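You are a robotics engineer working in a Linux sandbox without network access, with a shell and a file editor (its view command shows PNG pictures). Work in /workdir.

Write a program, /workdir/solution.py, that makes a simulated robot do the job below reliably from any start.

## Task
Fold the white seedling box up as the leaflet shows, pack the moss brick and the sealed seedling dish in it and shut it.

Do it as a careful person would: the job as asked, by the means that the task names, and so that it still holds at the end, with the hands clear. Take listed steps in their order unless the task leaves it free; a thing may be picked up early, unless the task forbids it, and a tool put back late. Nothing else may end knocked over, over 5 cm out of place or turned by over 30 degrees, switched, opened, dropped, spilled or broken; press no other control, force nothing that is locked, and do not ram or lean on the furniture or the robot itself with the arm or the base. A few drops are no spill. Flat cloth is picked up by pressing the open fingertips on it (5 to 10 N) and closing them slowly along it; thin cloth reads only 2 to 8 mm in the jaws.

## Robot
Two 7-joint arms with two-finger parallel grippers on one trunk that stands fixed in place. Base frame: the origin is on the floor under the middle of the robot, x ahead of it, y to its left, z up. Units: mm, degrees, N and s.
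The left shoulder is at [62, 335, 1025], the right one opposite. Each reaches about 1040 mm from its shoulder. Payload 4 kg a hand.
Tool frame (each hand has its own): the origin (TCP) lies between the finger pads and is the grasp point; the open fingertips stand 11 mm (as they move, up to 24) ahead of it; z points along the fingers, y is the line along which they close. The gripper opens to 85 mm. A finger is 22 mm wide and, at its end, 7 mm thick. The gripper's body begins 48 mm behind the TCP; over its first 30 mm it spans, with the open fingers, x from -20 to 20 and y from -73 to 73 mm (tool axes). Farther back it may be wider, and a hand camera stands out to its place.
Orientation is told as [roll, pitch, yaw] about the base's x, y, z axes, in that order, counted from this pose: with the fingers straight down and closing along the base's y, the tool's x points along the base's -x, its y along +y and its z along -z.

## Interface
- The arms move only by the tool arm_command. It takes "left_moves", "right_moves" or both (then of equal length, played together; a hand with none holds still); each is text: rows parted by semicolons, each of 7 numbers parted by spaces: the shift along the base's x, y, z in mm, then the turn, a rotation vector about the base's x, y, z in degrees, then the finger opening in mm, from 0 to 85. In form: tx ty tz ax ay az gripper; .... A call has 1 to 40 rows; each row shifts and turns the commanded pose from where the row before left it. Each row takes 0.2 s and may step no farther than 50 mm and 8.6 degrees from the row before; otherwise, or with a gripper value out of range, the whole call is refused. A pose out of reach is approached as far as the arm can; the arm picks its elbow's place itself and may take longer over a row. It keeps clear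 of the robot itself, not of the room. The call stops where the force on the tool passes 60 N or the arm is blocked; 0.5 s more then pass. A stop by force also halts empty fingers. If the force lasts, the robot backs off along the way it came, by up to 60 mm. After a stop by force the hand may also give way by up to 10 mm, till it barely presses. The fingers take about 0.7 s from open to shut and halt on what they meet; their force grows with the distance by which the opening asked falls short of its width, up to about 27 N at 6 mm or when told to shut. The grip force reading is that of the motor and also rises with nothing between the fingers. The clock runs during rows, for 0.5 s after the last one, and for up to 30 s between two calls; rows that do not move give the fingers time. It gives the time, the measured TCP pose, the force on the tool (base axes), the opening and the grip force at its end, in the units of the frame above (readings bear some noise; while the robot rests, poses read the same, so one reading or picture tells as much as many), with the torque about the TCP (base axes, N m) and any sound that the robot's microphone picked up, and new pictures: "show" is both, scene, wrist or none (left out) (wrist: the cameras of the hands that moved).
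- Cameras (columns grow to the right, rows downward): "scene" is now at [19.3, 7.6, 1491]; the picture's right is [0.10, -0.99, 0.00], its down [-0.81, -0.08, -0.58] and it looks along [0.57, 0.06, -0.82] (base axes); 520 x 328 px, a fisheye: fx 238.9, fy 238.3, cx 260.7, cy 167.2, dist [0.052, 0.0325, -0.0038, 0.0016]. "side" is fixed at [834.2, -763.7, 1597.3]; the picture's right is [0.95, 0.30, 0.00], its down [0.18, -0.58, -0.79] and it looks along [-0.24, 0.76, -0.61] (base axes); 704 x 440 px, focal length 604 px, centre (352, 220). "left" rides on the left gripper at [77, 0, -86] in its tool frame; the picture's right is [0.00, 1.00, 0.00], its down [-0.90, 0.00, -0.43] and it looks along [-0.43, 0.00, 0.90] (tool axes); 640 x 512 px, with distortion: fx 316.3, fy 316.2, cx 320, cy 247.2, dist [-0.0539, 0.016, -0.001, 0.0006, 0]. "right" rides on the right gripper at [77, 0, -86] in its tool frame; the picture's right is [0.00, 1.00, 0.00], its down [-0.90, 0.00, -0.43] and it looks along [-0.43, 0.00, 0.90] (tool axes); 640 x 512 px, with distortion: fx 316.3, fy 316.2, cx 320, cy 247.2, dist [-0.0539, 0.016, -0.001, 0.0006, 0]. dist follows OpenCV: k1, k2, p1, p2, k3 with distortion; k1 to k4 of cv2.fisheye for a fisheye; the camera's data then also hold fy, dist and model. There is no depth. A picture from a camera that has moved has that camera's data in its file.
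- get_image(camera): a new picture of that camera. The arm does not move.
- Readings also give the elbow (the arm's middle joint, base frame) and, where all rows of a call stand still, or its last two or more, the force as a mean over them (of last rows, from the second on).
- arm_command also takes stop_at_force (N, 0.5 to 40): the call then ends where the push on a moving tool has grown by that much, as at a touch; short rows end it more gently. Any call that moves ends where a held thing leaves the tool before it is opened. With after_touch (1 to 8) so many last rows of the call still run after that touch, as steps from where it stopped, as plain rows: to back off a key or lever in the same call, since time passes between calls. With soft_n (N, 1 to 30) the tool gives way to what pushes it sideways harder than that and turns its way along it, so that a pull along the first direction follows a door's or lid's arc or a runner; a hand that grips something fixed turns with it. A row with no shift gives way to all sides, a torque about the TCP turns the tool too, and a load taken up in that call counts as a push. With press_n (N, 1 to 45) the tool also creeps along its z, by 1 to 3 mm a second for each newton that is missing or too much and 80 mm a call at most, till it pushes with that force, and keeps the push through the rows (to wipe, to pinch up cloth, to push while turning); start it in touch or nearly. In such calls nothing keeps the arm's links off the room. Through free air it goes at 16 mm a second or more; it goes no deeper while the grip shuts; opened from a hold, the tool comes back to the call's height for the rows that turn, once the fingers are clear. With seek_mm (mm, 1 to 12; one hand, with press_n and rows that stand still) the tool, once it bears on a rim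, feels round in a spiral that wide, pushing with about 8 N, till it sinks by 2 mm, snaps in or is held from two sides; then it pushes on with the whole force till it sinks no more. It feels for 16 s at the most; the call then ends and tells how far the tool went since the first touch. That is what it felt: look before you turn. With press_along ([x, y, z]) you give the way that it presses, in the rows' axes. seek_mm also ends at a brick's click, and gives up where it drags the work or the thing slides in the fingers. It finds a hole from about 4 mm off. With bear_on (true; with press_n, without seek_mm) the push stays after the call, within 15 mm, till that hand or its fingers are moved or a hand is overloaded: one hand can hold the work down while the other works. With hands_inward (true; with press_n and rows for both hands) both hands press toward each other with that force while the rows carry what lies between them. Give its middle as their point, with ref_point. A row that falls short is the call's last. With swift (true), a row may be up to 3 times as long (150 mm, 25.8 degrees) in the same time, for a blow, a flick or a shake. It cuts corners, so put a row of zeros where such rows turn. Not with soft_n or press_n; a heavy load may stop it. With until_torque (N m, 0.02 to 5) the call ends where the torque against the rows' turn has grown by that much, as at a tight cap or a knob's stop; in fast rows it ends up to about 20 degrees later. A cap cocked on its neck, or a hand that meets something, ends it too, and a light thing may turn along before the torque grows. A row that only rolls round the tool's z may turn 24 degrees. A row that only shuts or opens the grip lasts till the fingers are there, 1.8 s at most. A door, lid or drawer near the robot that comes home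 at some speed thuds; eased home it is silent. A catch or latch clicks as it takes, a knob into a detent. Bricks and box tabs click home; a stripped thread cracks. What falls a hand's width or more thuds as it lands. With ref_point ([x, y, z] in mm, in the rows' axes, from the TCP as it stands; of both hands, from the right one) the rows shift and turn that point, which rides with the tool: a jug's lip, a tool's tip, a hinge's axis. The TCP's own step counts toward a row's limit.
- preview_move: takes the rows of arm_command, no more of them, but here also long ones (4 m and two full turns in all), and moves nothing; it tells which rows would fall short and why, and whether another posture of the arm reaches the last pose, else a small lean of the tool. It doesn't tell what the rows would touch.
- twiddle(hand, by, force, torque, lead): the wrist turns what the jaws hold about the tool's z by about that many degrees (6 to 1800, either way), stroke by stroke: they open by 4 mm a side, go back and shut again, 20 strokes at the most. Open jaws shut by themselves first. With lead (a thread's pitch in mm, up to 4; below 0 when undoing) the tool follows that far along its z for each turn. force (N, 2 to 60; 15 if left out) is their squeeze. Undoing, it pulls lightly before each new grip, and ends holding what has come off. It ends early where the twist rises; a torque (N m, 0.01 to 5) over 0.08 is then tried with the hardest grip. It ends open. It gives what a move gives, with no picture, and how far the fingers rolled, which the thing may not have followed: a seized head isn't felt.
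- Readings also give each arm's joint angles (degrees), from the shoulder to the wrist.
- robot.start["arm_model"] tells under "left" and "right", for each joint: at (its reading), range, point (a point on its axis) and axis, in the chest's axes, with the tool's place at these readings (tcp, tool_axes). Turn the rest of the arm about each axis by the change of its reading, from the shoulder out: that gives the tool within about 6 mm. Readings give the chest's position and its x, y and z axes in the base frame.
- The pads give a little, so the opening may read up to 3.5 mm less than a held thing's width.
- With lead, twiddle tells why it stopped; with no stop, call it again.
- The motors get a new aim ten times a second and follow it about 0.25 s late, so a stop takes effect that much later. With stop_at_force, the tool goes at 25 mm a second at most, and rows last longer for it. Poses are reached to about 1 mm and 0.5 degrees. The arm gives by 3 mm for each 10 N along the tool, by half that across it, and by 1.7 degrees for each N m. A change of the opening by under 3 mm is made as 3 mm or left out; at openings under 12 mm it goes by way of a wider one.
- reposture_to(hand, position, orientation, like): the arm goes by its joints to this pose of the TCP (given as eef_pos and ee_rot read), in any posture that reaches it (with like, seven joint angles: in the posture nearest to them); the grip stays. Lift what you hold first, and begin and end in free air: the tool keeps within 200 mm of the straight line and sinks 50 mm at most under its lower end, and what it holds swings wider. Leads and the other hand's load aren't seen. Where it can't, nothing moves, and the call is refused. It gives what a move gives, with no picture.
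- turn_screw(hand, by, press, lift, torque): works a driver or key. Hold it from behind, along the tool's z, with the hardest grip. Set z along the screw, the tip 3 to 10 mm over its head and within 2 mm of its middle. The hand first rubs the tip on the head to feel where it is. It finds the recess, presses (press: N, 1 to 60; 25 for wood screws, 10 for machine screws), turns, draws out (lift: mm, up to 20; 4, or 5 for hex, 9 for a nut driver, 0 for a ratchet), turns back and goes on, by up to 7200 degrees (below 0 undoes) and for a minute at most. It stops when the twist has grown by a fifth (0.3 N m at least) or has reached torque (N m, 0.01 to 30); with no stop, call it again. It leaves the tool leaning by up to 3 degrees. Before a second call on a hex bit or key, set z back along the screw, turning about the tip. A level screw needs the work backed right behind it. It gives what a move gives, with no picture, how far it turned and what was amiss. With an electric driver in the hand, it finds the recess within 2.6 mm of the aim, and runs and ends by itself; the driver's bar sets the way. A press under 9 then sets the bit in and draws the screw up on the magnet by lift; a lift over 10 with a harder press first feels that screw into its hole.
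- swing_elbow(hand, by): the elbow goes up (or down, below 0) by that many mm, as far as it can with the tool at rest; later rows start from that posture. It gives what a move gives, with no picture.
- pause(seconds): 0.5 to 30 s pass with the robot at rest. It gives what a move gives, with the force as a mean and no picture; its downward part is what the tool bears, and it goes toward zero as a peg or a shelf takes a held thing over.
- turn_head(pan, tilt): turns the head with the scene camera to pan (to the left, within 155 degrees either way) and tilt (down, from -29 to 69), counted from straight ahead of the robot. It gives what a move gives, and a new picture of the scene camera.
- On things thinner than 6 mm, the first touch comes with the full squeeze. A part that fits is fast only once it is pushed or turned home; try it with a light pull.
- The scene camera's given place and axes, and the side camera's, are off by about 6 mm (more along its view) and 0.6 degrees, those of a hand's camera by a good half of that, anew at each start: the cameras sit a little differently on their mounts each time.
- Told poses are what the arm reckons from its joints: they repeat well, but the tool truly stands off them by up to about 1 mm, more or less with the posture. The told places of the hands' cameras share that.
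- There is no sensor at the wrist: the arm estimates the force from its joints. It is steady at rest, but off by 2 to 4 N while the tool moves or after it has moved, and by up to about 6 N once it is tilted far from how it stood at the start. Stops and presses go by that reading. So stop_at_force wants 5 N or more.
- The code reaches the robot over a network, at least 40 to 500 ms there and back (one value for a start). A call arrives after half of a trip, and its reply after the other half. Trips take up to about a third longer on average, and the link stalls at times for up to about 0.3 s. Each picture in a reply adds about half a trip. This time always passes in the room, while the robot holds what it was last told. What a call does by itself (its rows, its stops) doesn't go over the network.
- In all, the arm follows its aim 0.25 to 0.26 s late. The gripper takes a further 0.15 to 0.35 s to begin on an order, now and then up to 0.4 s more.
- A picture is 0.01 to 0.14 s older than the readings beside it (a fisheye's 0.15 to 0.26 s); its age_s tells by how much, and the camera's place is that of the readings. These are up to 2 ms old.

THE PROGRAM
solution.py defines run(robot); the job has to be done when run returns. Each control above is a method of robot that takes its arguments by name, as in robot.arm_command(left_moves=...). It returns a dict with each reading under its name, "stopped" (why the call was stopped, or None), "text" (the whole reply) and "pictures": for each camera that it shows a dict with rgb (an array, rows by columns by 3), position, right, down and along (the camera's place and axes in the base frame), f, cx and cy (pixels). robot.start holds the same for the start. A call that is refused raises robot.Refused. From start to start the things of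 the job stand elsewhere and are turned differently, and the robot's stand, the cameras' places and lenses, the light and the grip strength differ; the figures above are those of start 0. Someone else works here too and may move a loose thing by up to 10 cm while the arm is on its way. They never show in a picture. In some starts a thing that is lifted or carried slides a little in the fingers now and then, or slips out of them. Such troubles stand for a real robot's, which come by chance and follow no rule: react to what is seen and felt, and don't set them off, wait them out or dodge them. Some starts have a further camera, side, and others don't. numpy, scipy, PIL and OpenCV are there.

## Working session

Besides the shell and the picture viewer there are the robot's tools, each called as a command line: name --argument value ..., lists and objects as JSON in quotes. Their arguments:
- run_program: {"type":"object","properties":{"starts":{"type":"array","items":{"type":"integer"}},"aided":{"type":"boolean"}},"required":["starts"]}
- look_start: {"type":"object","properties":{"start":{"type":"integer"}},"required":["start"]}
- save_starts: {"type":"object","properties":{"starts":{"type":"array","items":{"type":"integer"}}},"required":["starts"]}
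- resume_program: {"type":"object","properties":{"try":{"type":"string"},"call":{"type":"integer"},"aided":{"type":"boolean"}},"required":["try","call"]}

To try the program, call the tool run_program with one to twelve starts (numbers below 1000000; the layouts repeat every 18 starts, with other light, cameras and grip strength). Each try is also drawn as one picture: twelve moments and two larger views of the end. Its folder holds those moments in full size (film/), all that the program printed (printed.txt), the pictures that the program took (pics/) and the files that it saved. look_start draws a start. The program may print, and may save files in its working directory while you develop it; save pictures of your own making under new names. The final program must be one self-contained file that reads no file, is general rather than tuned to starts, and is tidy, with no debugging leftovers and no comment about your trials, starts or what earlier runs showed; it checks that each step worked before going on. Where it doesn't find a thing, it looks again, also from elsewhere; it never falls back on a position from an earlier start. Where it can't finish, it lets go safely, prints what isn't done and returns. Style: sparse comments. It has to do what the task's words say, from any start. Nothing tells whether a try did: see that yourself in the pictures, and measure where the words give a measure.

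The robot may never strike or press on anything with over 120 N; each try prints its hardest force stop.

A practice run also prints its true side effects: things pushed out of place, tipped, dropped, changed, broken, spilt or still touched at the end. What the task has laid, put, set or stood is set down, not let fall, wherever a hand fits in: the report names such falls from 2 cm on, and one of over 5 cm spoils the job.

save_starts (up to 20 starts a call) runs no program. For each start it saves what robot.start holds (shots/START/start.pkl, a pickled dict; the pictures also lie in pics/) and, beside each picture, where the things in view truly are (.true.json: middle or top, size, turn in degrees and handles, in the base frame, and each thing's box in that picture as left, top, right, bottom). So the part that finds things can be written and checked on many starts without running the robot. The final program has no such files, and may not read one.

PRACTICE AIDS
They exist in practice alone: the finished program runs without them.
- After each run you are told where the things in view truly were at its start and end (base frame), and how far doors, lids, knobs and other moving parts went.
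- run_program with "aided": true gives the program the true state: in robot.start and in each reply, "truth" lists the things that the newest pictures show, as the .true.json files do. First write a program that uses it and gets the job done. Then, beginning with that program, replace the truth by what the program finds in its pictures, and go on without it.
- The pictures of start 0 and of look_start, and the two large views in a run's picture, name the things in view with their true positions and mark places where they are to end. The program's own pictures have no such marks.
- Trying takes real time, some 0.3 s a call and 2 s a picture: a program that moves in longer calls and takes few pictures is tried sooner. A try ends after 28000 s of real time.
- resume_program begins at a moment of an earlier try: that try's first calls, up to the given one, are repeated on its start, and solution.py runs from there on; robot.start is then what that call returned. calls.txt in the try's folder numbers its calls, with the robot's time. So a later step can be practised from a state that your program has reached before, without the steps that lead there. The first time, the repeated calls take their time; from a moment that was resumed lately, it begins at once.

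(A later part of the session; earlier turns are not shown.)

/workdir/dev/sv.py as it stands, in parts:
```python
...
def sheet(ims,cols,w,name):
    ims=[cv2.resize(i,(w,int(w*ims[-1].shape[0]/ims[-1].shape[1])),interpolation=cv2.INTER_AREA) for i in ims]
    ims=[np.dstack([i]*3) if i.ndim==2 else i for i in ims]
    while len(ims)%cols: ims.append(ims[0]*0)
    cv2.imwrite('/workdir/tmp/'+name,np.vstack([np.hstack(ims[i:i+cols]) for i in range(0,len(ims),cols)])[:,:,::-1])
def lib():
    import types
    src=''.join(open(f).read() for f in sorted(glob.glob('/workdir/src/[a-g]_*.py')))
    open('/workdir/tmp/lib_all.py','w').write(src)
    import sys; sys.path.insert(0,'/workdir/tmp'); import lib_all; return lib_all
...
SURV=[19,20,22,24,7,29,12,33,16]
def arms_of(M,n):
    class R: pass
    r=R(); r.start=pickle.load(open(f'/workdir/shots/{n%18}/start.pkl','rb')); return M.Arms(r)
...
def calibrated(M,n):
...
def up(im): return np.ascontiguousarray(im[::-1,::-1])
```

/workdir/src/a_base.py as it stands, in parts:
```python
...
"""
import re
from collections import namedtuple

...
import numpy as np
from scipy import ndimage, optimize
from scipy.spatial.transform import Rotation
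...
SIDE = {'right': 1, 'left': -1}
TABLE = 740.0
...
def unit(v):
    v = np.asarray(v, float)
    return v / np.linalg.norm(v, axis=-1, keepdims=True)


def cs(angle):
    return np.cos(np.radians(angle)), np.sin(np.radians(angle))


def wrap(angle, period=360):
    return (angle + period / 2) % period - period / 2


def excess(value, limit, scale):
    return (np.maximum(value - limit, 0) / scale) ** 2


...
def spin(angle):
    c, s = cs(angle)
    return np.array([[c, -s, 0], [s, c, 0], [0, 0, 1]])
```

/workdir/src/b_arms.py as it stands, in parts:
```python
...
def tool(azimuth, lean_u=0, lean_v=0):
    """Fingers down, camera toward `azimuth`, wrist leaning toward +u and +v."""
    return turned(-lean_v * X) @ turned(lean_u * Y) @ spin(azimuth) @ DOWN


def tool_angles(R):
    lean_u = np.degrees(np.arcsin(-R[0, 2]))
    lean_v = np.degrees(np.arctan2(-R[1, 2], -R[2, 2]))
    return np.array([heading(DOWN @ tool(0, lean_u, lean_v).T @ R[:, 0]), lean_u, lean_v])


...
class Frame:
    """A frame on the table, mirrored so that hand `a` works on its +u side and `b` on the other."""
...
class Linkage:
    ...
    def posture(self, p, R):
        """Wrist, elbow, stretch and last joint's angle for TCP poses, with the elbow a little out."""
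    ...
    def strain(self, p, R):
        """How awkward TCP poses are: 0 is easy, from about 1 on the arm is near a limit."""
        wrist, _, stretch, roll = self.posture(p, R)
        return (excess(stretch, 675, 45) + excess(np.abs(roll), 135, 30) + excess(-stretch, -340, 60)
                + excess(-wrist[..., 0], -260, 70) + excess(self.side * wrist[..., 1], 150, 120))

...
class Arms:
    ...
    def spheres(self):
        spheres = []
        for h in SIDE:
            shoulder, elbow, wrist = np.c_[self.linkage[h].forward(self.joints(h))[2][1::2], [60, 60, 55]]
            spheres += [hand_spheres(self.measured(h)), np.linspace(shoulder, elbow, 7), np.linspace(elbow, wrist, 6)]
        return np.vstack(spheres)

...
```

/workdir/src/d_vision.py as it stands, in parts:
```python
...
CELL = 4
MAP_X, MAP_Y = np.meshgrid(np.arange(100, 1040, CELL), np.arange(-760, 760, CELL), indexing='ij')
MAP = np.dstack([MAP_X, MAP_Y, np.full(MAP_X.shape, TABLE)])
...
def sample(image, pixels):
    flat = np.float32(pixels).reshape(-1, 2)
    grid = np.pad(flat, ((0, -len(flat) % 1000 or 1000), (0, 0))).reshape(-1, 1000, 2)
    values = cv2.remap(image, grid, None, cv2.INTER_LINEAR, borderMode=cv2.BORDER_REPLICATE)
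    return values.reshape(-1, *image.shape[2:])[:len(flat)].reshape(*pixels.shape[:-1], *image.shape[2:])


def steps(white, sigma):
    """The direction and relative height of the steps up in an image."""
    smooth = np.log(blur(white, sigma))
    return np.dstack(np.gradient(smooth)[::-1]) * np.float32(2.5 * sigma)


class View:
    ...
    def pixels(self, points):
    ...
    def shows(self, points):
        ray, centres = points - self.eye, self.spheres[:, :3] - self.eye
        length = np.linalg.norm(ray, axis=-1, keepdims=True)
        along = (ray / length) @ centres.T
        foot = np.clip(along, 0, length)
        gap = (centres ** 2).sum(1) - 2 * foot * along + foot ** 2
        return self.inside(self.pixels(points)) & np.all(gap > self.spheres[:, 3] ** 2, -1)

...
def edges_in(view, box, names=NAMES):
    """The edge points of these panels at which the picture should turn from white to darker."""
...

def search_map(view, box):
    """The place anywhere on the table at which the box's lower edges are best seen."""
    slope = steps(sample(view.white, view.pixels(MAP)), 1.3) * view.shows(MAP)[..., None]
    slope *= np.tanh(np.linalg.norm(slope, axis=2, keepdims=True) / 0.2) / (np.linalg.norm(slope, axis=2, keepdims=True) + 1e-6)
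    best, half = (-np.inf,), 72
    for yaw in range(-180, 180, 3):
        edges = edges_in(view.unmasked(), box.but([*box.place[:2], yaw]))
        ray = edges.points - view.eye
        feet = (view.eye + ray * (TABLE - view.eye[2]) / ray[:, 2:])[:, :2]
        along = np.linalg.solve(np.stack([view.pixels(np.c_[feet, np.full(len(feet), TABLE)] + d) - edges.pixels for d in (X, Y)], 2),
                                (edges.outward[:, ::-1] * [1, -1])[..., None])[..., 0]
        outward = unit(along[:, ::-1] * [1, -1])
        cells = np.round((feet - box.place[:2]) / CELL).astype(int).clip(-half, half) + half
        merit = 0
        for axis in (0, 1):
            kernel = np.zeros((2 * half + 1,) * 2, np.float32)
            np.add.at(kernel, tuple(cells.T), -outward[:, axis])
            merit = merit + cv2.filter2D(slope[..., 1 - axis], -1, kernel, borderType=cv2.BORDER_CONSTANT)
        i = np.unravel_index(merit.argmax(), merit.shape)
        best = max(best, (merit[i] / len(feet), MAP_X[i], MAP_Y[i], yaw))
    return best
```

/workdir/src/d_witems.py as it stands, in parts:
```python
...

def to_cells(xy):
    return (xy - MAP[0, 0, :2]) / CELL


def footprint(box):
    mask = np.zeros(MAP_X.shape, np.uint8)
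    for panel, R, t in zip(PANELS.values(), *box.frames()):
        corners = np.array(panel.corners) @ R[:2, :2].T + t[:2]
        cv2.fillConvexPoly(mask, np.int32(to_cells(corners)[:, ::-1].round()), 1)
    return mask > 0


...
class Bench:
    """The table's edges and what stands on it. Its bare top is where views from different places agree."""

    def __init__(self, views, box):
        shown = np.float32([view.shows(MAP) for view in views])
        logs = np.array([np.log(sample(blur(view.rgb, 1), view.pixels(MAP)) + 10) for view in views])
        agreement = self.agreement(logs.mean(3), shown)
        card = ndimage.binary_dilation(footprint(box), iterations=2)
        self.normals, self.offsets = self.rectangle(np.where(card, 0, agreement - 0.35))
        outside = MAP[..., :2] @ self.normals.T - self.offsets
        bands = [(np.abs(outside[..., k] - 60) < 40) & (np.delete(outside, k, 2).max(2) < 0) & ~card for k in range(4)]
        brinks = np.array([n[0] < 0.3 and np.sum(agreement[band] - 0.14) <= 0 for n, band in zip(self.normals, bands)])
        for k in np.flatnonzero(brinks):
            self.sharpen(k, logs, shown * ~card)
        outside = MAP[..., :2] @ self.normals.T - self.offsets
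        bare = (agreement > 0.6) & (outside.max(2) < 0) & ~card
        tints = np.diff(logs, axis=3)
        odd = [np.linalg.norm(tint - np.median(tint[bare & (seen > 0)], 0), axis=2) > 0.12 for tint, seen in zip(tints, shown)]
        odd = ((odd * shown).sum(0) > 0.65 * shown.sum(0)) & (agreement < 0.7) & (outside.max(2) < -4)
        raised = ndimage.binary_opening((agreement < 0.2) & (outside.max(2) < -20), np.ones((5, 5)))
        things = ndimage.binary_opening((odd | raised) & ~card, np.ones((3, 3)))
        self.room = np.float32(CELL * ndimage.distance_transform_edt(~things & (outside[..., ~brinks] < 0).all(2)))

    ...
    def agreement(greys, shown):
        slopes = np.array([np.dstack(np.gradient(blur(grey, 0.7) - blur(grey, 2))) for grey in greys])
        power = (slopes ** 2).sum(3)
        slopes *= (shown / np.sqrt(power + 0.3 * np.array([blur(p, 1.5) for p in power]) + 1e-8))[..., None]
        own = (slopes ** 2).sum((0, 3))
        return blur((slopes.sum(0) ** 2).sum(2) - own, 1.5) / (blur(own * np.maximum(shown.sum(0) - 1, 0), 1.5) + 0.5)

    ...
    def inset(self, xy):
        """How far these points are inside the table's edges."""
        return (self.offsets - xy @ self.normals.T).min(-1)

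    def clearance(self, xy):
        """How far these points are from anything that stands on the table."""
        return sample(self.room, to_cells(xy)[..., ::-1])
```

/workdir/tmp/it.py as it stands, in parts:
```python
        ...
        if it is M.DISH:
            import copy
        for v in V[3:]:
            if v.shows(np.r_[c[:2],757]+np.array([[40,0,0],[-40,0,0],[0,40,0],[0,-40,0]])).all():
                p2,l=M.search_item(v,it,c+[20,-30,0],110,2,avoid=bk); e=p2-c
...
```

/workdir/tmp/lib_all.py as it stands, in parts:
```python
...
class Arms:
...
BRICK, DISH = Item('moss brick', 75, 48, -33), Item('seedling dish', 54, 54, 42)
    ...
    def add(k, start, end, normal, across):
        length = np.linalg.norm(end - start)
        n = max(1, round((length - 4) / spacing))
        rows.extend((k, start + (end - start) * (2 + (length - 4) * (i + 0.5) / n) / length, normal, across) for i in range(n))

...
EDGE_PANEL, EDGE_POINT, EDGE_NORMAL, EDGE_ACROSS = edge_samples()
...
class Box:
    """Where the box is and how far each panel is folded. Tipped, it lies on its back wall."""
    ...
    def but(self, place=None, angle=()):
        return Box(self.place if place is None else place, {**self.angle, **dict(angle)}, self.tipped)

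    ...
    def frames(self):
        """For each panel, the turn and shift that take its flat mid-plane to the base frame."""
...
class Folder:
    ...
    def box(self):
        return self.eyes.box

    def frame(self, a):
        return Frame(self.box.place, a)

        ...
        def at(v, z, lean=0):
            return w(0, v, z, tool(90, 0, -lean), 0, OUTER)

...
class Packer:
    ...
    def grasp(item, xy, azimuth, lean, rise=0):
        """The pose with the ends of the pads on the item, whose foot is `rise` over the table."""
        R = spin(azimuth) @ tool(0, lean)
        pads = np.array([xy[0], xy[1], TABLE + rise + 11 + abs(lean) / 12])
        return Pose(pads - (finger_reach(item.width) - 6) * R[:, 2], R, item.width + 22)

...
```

View /workdir/tmp/a.png

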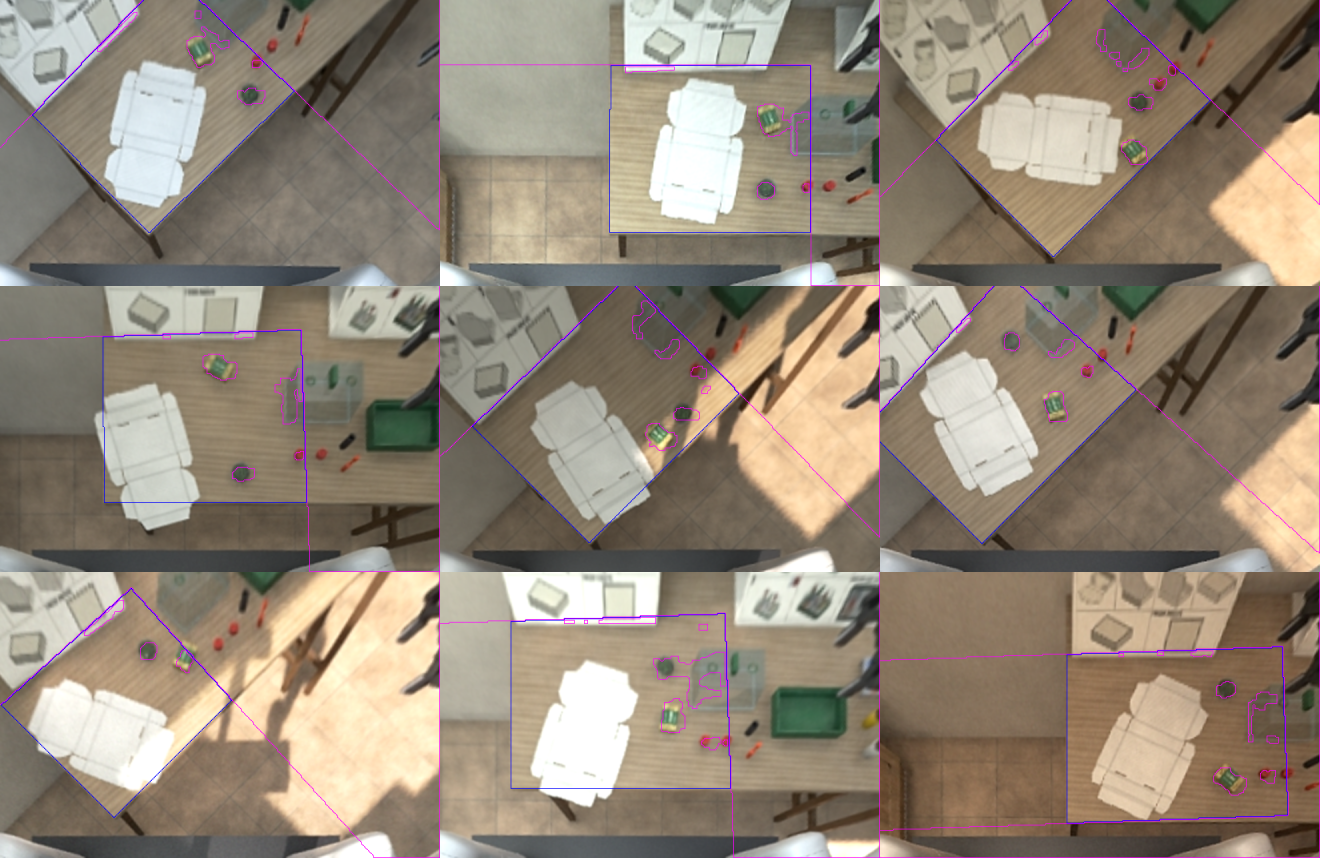

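```bash
cd /workdir && git init -q 2>/dev/null; mv src/d_witems.py src/d_wbench.py; python3 - <<'E'
s=open('src/d_wbench.py').read()
s=s.replace("brinks = np.array([n[0] < 0.3 and np.sum(agreement[band] - 0.14) <= 0 for n, band in zip(self.normals, bands)])",
"brinks = self.normals[:, 0] < [0.3 if np.sum(agreement[band] - 0.14) <= 0 else -0.3 for band in bands]")
s=s.replace("    def __init__(self, views, box):\n        shown","    def __init__(self, views, box, spots):\n        shown")
s=s.replace("""        things = ndimage.binary_opening((odd | raised) & ~card, np.ones((3, 3)))
""","""        things = ndimage.binary_opening((odd | raised) & ~card, np.ones((3, 3))) & (item_gap(MAP[..., :2], spots) > 16)
""")
s=s.replace("""        \"\"\"How far these points are from anything that stands on the table.\"\"\"""","""        \"\"\"How far these points are from the other things on the table.\"\"\"""")
s=s.replace("def to_cells(xy):",'''def item_gap(xy, spots):
    """How far these points are from the nearest of the items."""
    gap = np.full(xy.shape[:-1], 999.0)
    for item, spot in spots.items():
        local = np.abs((xy - spot[:2]) @ spin(spot[2])[:2, :2])
        core, radius = (np.array([item.length, item.width]) / 2 - 4, 4) if item is BRICK else (0, item.width / 2)
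        gap = np.minimum(gap, np.linalg.norm(np.maximum(local - core, 0), axis=-1) - radius)
    return gap


def to_cells(xy):''')
open('src/d_wbench.py','w').write(s)

s=open('src/d_vision.py').read()
i=s.index("def search_map(")
s=s[:i]+'''def search_map(view, box):
    """The place anywhere on the table at which the box's outline is best seen, and how well."""
    slope = steps(sample(view.white, view.pixels(MAP)), 1.3)[..., ::-1] * np.float32(view.shows(MAP))[..., None]
    size = np.linalg.norm(slope, axis=2, keepdims=True) + 1e-6
    slope *= np.tanh(size / 0.2) / size
    unhidden, best, half = copy.copy(view), (-np.inf,), 80
    unhidden.spheres = view.spheres[:0]
    for yaw in range(-180, 180, 3):
        edges = edges_in(unhidden, box.but([*box.place[:2], yaw]))
        ray = edges.points - view.eye
        feet = view.eye + ray * (TABLE - view.eye[2]) / ray[:, 2:]
        outward = unit(np.stack([((view.pixels(feet + d) - edges.pixels) * edges.outward).sum(1) for d in (X, Y)], 1))
        cells = np.round((feet[:, :2] - box.place[:2]) / CELL).astype(int).clip(-half, half) + half
        kernel = np.zeros((2 * half + 1, 2 * half + 1, 2), np.float32)
        np.add.at(kernel, tuple(cells.T), -outward / len(feet))
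        merit = sum(cv2.filter2D(slope[..., k], -1, kernel[..., k], borderType=cv2.BORDER_CONSTANT) for k in (0, 1))
        i = np.unravel_index(merit.argmax(), merit.shape)
        best = max(best, (merit[i], MAP_X[i], MAP_Y[i], yaw))
    return box.but(best[1:]), best[0]
'''
open('src/d_vision.py','w').write(s)
s=open('src/a_base.py').read()
s=s.replace("import re\n","import copy\nimport re\n").replace("from scipy import ndimage, optimize","from scipy import ndimage")
open('src/a_base.py','w').write(s)
s=open('src/b_arms.py').read()
s=s.replace("excess(-wrist[..., 0], -260, 70)","excess(-wrist[..., 0], -255, 45)")
open('src/b_arms.py','w').write(s)
E
cat > src/e_plan.py <<'E'


# ---------------------------------------------------------------- where on the table to work

# For each step, the farthest poses of hands a and b: u, v, z, azimuth, lean toward u, lean toward v.
REACH = {
    'sides': [((135, 0, 60, 0, 0, 0), (-35, 0, 7, 180, -22, 0)), ((60, 0, 30, 0, 20, 0), (-35, 0, 90, 180, -22, 0)),
              ((125, -97, 18, 0, 10, 0), (-40, 0, 7, 180, -25, 0)), ((60, 90, 10, 0, 10, 0), (-40, 0, 7, 180, -25, 0))],
    'front': [((0, -150, 0, 90, 0, 0), (0, 5, 90, 90, 0, 30)), ((0, -175, 15, 90, 0, -20), (0, 5, 7, 90, 0, 30)),
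              ((0, -60, 60, 90, 0, -20), (0, 5, 7, 90, 0, 30))],
    'roll': [((110, 10, 25, 0, 15, 0), (-74, 64, 90, 90, 0, 12)), ((25, -160, 30, 0, 8, -18), (-40, 64, 35, 90, 0, 12)),
             ((25, -35, 40, 0, 8, 15), (-40, 64, 35, 90, 0, 12)), ((45, -61, 17, 0, 22, 0), (-40, -60, 44, 90, -20, 0))],
    'back': [((0, -80, 30, 90, 0, -20), (0, 103, 90, 90, 0, 36)), ((0, 96, 133, 90, 0, -20), (0, 103, 7, 90, 0, 36))],
    'wings': [((125, 180, 60, 0, 0, 0), (-35, 180, 90, 180, -25, 0)), ((60, 180, 10, 0, 10, 0), (-35, 180, 7, 180, -25, 0))],
    'flap': [((32, 155, 7, 0, 30, 0), (-18, 275, 60, 90, 0, 0)), ((32, 155, 90, 0, 30, 0), (-18, 230, 20, 90, 0, 12))],
    'shut': [((86, -40, 26, 270, 0, -25), (-45, 220, 130, 90, 0, 6)), ((86, -35, 26, 270, 0, -25), (-45, -20, 120, 90, 0, 6)),
             ((35, -50, 120, 270, 10, -10), (0, 67, 32, 90, 0, 12)), ((20, -50, 42, 270, 0, 0), (0, 67, 32, 90, 0, 12))],
}
BOTH_WAYS = 'sides', 'wings'

# The steps of a stage; then, on the +u side, points that need the table, that like it, and that need room.
Stage = namedtuple('Stage', 'steps props rests sweep')
TRAY = Stage(('sides', 'front', 'roll'), [(65, -60), (65, 60), (20, -110)], [(135, 0), (0, -155), (60, -110)],
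             [(150, 0), (138, 97), (138, -97), (0, -185)])
LID_FOLDS = Stage(('back', 'wings', 'flap'), [(46, 0), (50, 75), (50, 190)], [(122, 180), (0, 268)],
                  [(142, 180), (18, 325), (0, -95)])
CLOSING = Stage(('shut',), [(75, -50), (65, 55)], [(86, -66), (86, 66)], [(118, -45), (50, 100), (85, 150), (60, 210)])


def laid_out(places, points):
    """The table positions of points given in the frames of these places."""
    (c, s), (u, v) = cs(places[:, 2:]), np.array(points, float).T
    return np.stack([places[:, :1] + c * u - s * v, places[:, 1:2] + s * u + c * v], -1)


def mirrored(points):
    return [(s * u, v) for u, v in points for s in (-1, 1)]


class Grasp:
    """Where the two fingertips go that slide the box: on the blank's middle, or on the tray's floor."""

    def __init__(self, flat):
        self.flat = flat
        self.centre, self.apart, self.R = ((0, 54), 55, tool(35, 19)) if flat else ((0, 0), 46, tool(0, 19))

    def stroke(self, start, goal, shares):
        """The places of the box, and of the line between the fingertips, on the way."""
        first, last = laid_out(np.array([start, goal]), [self.centre])[:, 0]
        turn = goal[2] - start[2]
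        centres = np.c_[first + np.outer(shares, last - first), start[2] + turn * shares]
        places = np.c_[laid_out(centres, [np.negative(self.centre)])[:, 0], centres[:, 2]]
        return places, np.c_[centres[:, :2], -90 + turn * (shares - 0.5)] if self.flat else centres


class Planner:
    def __init__(self, arms, eyes):
        self.arms, self.eyes = arms, eyes

    def effort(self, pairs, a, places):
        """How hard these poses are for the two arms at each place."""
        w, worst = Frame((0, 0, 0), a), 0
        turns = Rotation.from_rotvec(np.outer(places[:, 2], Z), degrees=True).as_matrix()
        for pair in pairs:
            strain, limbs = 0, []
            for h, spec in zip((w.a, w.b), pair):
                p, R, _ = w(*spec[:3], tool(*spec[3:]))
                p, R = turns @ p + places * [1, 1, 0], turns @ R
                wrist, elbow, _, _ = self.arms.linkage[h].posture(p, R)
                strain = strain + self.arms.linkage[h].strain(p, R)
                limbs.append(np.concatenate([np.linspace((p + 2 * wrist) / 3, wrist, 2), np.linspace(wrist, elbow, 5)[1:4]]))
            gap = np.linalg.norm(limbs[0][:, None] - limbs[1], axis=-1).min((0, 1))
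            worst = np.maximum(worst, strain + excess(-gap, -150, 35))
        return worst

    def role(self, step):
        """The hand that had better be `a` in this step."""
        return min(SIDE, key=lambda a: self.effort(REACH[step], a, self.eyes.box.place[None])[0])

    def outline(self):
        """Points along the low edges of the box, in its own frame."""
        R, t = Box((0, 0, 0), self.eyes.box.angle).frames()
        points = (np.einsum('nij,nj->ni', R[EDGE_PANEL], EDGE_POINT) + t[EDGE_PANEL])[::4]
        return points[points[:, 2] < TABLE + 30, :2]

    def crowding(self, places, points):
        xy = laid_out(places, points)
        gap = np.minimum(self.eyes.bench.clearance(xy), item_gap(xy, self.eyes.loose) + 4)
        return excess(-gap.min(1), -24, 16) + excess(-gap, -5, 3).sum(1)

    def overhang(self, places, points, margin, scale):
        return excess(-self.eyes.bench.inset(laid_out(places, points)).min(1), -margin, scale)

    def cost(self, stage, places):
        cost = self.overhang(places, mirrored(stage.props), 22, 18)
        cost += np.minimum(self.overhang(places, mirrored(stage.rests), 15, 50), 0.5)
        held = cost < max(6, cost.min() + 1)
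        cost[~held] += 1000
        cost[held] += self.crowding(places[held], np.vstack([mirrored(stage.sweep), self.outline()]))
        for step in stage.steps:
            efforts = [self.effort(REACH[step], a, places[held]) for a in SIDE]
            cost[held] += np.max(efforts, 0) if step in BOTH_WAYS else np.min(efforts, 0)
        return cost

    def strokes(self, grasp, start, goal):
        """The way in strokes of at most 65 degrees, and its worst moment."""
        count = int(abs(goal[2] - start[2]) // 65) + 1
        stops = grasp.stroke(start, goal, np.linspace(0, 1, count + 1))[0]
        ways = [grasp.stroke(*ends, np.linspace(0, 1, 12)) for ends in zip(stops, stops[1:])]
        places, lines = np.concatenate(ways, 1)
        tips = (grasp.apart, 0, 0, *tool_angles(grasp.R)), (-grasp.apart, 0, 0, 180 - tool_angles(grasp.R)[0], -19, 0)
        crowding = self.crowding(places, self.outline())
        trouble = (np.maximum(crowding - crowding[0], 0) + self.overhang(lines, mirrored([(grasp.apart, 0)]), 18, 10)
                   + self.overhang(places, [(0, 50)], 50, 20) + 0.5 * self.effort([tips], 'right', lines))
        return list(stops[1:]), trouble.max()

    def plan(self, stage, grasp, slack):
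        """The places to slide the box to, one after the other; none if it lies well enough."""
        start = self.eyes.box.place
        grid = np.mgrid[280:620:10, -340:340:10, -140:-30:5].reshape(3, -1).T.astype(float)
        cost = self.cost(stage, grid)
        now = self.cost(stage, start[None])[0]
        cost += np.hypot(*(grid - start)[:, :2].T) / 600 + np.abs(wrap(grid[:, 2] - start[2])) / 200
        best = (now - slack, [])
        for k in np.argsort(cost)[:400:8]:
            turn = wrap(grid[k, 2] - start[2])
            for goal in [np.r_[grid[k, :2], start[2] + t] for t in (turn, turn - 360 * np.sign(turn)) if abs(t) < 250]:
                if cost[k] < best[0]:
                    way, trouble = self.strokes(grasp, start, goal)
                    best = min(best, (cost[k] + trouble + 0.1 * len(way), way), key=lambda option: option[0])
        return best[1]
E
cat > tmp/pl.py <<'E'
import sys,time; sys.path.insert(0,'/workdir/dev')
from sv import *
import types,os
M=lib(); ims=[]
TR={'left side':89,'right side':89,'front':89,'top':90,'inner':89,'left front ear':89,'right front ear':89,'left back ear':88,'right back ear':88}
for n in SURV:
    V,b=calibrated(M,n); T=V[-1].picture['things']
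    if len(sys.argv)>1:
        t0=time.time(); fb,m=M.search_map(V[0],M.Box((480,0,0))); print(n,fb.place-b.place,m,time.time()-t0); continue
    spots={i:np.r_[T[k]['centre'][:2],T[k]['yaw']] for i,k in ((M.BRICK,'moss brick'),(M.DISH,'sealed seedling dish'))}
    E=types.SimpleNamespace(box=b,bench=M.Bench(V,b,spots),loose=spots); P=M.Planner(arms_of(M,n),E)
    im=cv2.resize(np.clip(M.sample(V[0].rgb,V[0].pixels(M.MAP))*.8,0,255).astype(np.uint8),None,fx=2,fy=2,interpolation=cv2.INTER_CUBIC)
    out=f'{n} '; t0=time.time()
    for st,ang,col in ((M.TRAY,{},(255,0,0)),(M.LID_FOLDS,TR,(0,200,0)),(M.CLOSING,{'back':37,'flap':47,'left wing':91,'right wing':91},(0,0,255))):
        E.box=E.box.but(angle=ang); G=M.Grasp(st is M.TRAY)
        c0=P.cost(st,E.box.place[None])[0]
        way=P.plan(st,G,0.3); tr=0
        if way: tr=P.strokes(G,E.box.place,way[-1])[1]; E.box=E.box.but(np.r_[way[-1][:2],M.wrap(way[-1][2])])
        pl=E.box.place[None]
        out+='| %.1f>%.1f (%d, %.1f) %s '%(min(c0,99),P.cost(st,pl)[0],len(way),tr,pl[0].round())+' '.join('%.1f%s'%((max if s in M.BOTH_WAYS else min)(P.effort(M.REACH[s],a,pl)[0] for a in M.SIDE),'' if s in M.BOTH_WAYS else P.role(s)[0]) for s in st.steps)
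        cs_,_=cv2.findContours(cv2.resize(M.footprint(E.box).astype(np.uint8),None,fx=2,fy=2,interpolation=0),cv2.RETR_LIST,cv2.CHAIN_APPROX_NONE); cv2.drawContours(im,cs_,-1,col,1)
    print(out,'%.1fs'%(time.time()-t0))
    ims.append(up(im)[100:,120:-80])
if ims: sheet(ims,3,440,'a.png')
E
python3 tmp/pl.py map; python3 tmp/pl.py
```

```text
19 [ 0.2  -0.73  0.96] 0.8728603 2.8136069774627686
20 [-1.56 -1.41  1.  ] 0.88153124 2.40910005569458
22 [-0.18  0.79 -1.4 ] 0.87909734 2.463233709335327
24 [ 3.03 -2.52 -1.23] 0.88979137 2.768120050430298
7 [-0.81  0.22  0.75] 0.90926677 2.698209762573242
29 [-1.11  1.08 -0.35] 0.9070313 2.5615193843841553
12 [ 0.89 -0.56  0.17] 0.87111294 2.535945415496826
33 [ 0.53  0.13 -0.51] 0.90581405 2.918003797531128
16 [1.13 0.14 0.89] 0.895424 2.4587223529815674
19 | 80.2>0.6 (3, 0.1) [530. 100. -85.] 0.2 0.1r 0.3r| 17.6>0.4 (1, 0.2) [420. 150. -85.] 0.4r 0.0 0.0r| 2.3>0.0 (1, 0.2) [440. 120. -85.] 0.0r 3.8s
20 | 7.3>1.0 (2, 0.2) [ 500. -200.  -35.] 0.0 0.5r 0.4r| 2.1>0.3 (1, 0.0) [ 470. -260.  -35.] 0.2r 0.2 0.0r| 1.5>1.5 (0, 0.0) [ 470. -260.  -35.] 1.5r 4.1s
22 | 11.3>2.3 (1, 0.3) [490.  40. -45.] 0.6 0.9r 0.7r| 19.7>0.5 (1, 0.1) [430.  40. -70.] 0.0r 0.3 0.0r| 0.0>0.0 (0, 0.0) [430.  40. -70.] 0.0r 5.4s
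24 | 25.2>1.1 (3, 1.1) [520. 100. -85.] 0.3 0.3r 0.3r| 22.5>0.9 (1, 0.1) [430. 150. -85.] 0.3r 0.0 0.1r| 0.0>0.0 (0, 0.0) [430. 150. -85.] 0.0r 5.8s
7 | 10.0>0.8 (1, 0.2) [530.  90. -85.] 0.3 0.1r 0.3r| 22.9>0.4 (1, 0.5) [430. 100. -80.] 0.3r 0.0 0.1r| 0.0>0.0 (0, 0.0) [430. 100. -80.] 0.0r 4.8s
29 | 6.9>2.3 (1, 0.0) [490. 220. -80.] 0.4 1.2r 0.6r| 12.3>0.9 (1, 0.1) [430. 170. -80.] 0.1r 0.5 0.0r| 0.0>0.0 (0, 0.0) [430. 170. -80.] 0.0r 3.5s
12 | 13.7>2.9 (1, 0.0) [490. 120. -45.] 1.5 0.0r 0.8r| 22.3>0.9 (1, 0.3) [410. 110. -65.] 0.2r 0.7 0.0r| 3.8>0.0 (1, 0.3) [440. 140. -65.] 0.0r 3.2s
33 | 15.8>1.0 (1, 0.1) [520. 120. -85.] 0.3 0.3r 0.3r| 22.6>0.4 (1, 0.1) [430. 160. -85.] 0.3r 0.1 0.0r| 0.0>0.0 (0, 0.0) [430. 160. -85.] 0.0r 5.4s
16 | 21.7>1.9 (2, 0.4) [ 470. -270.  -35.] 0.6 0.4r 0.8r| 0.4>0.4 (0, 0.0) [ 470. -270.  -35.] 0.2r 0.2 0.0r| 1.5>1.5 (0, 0.0) [ 470. -270.  -35.] 1.5r 3.6s
```

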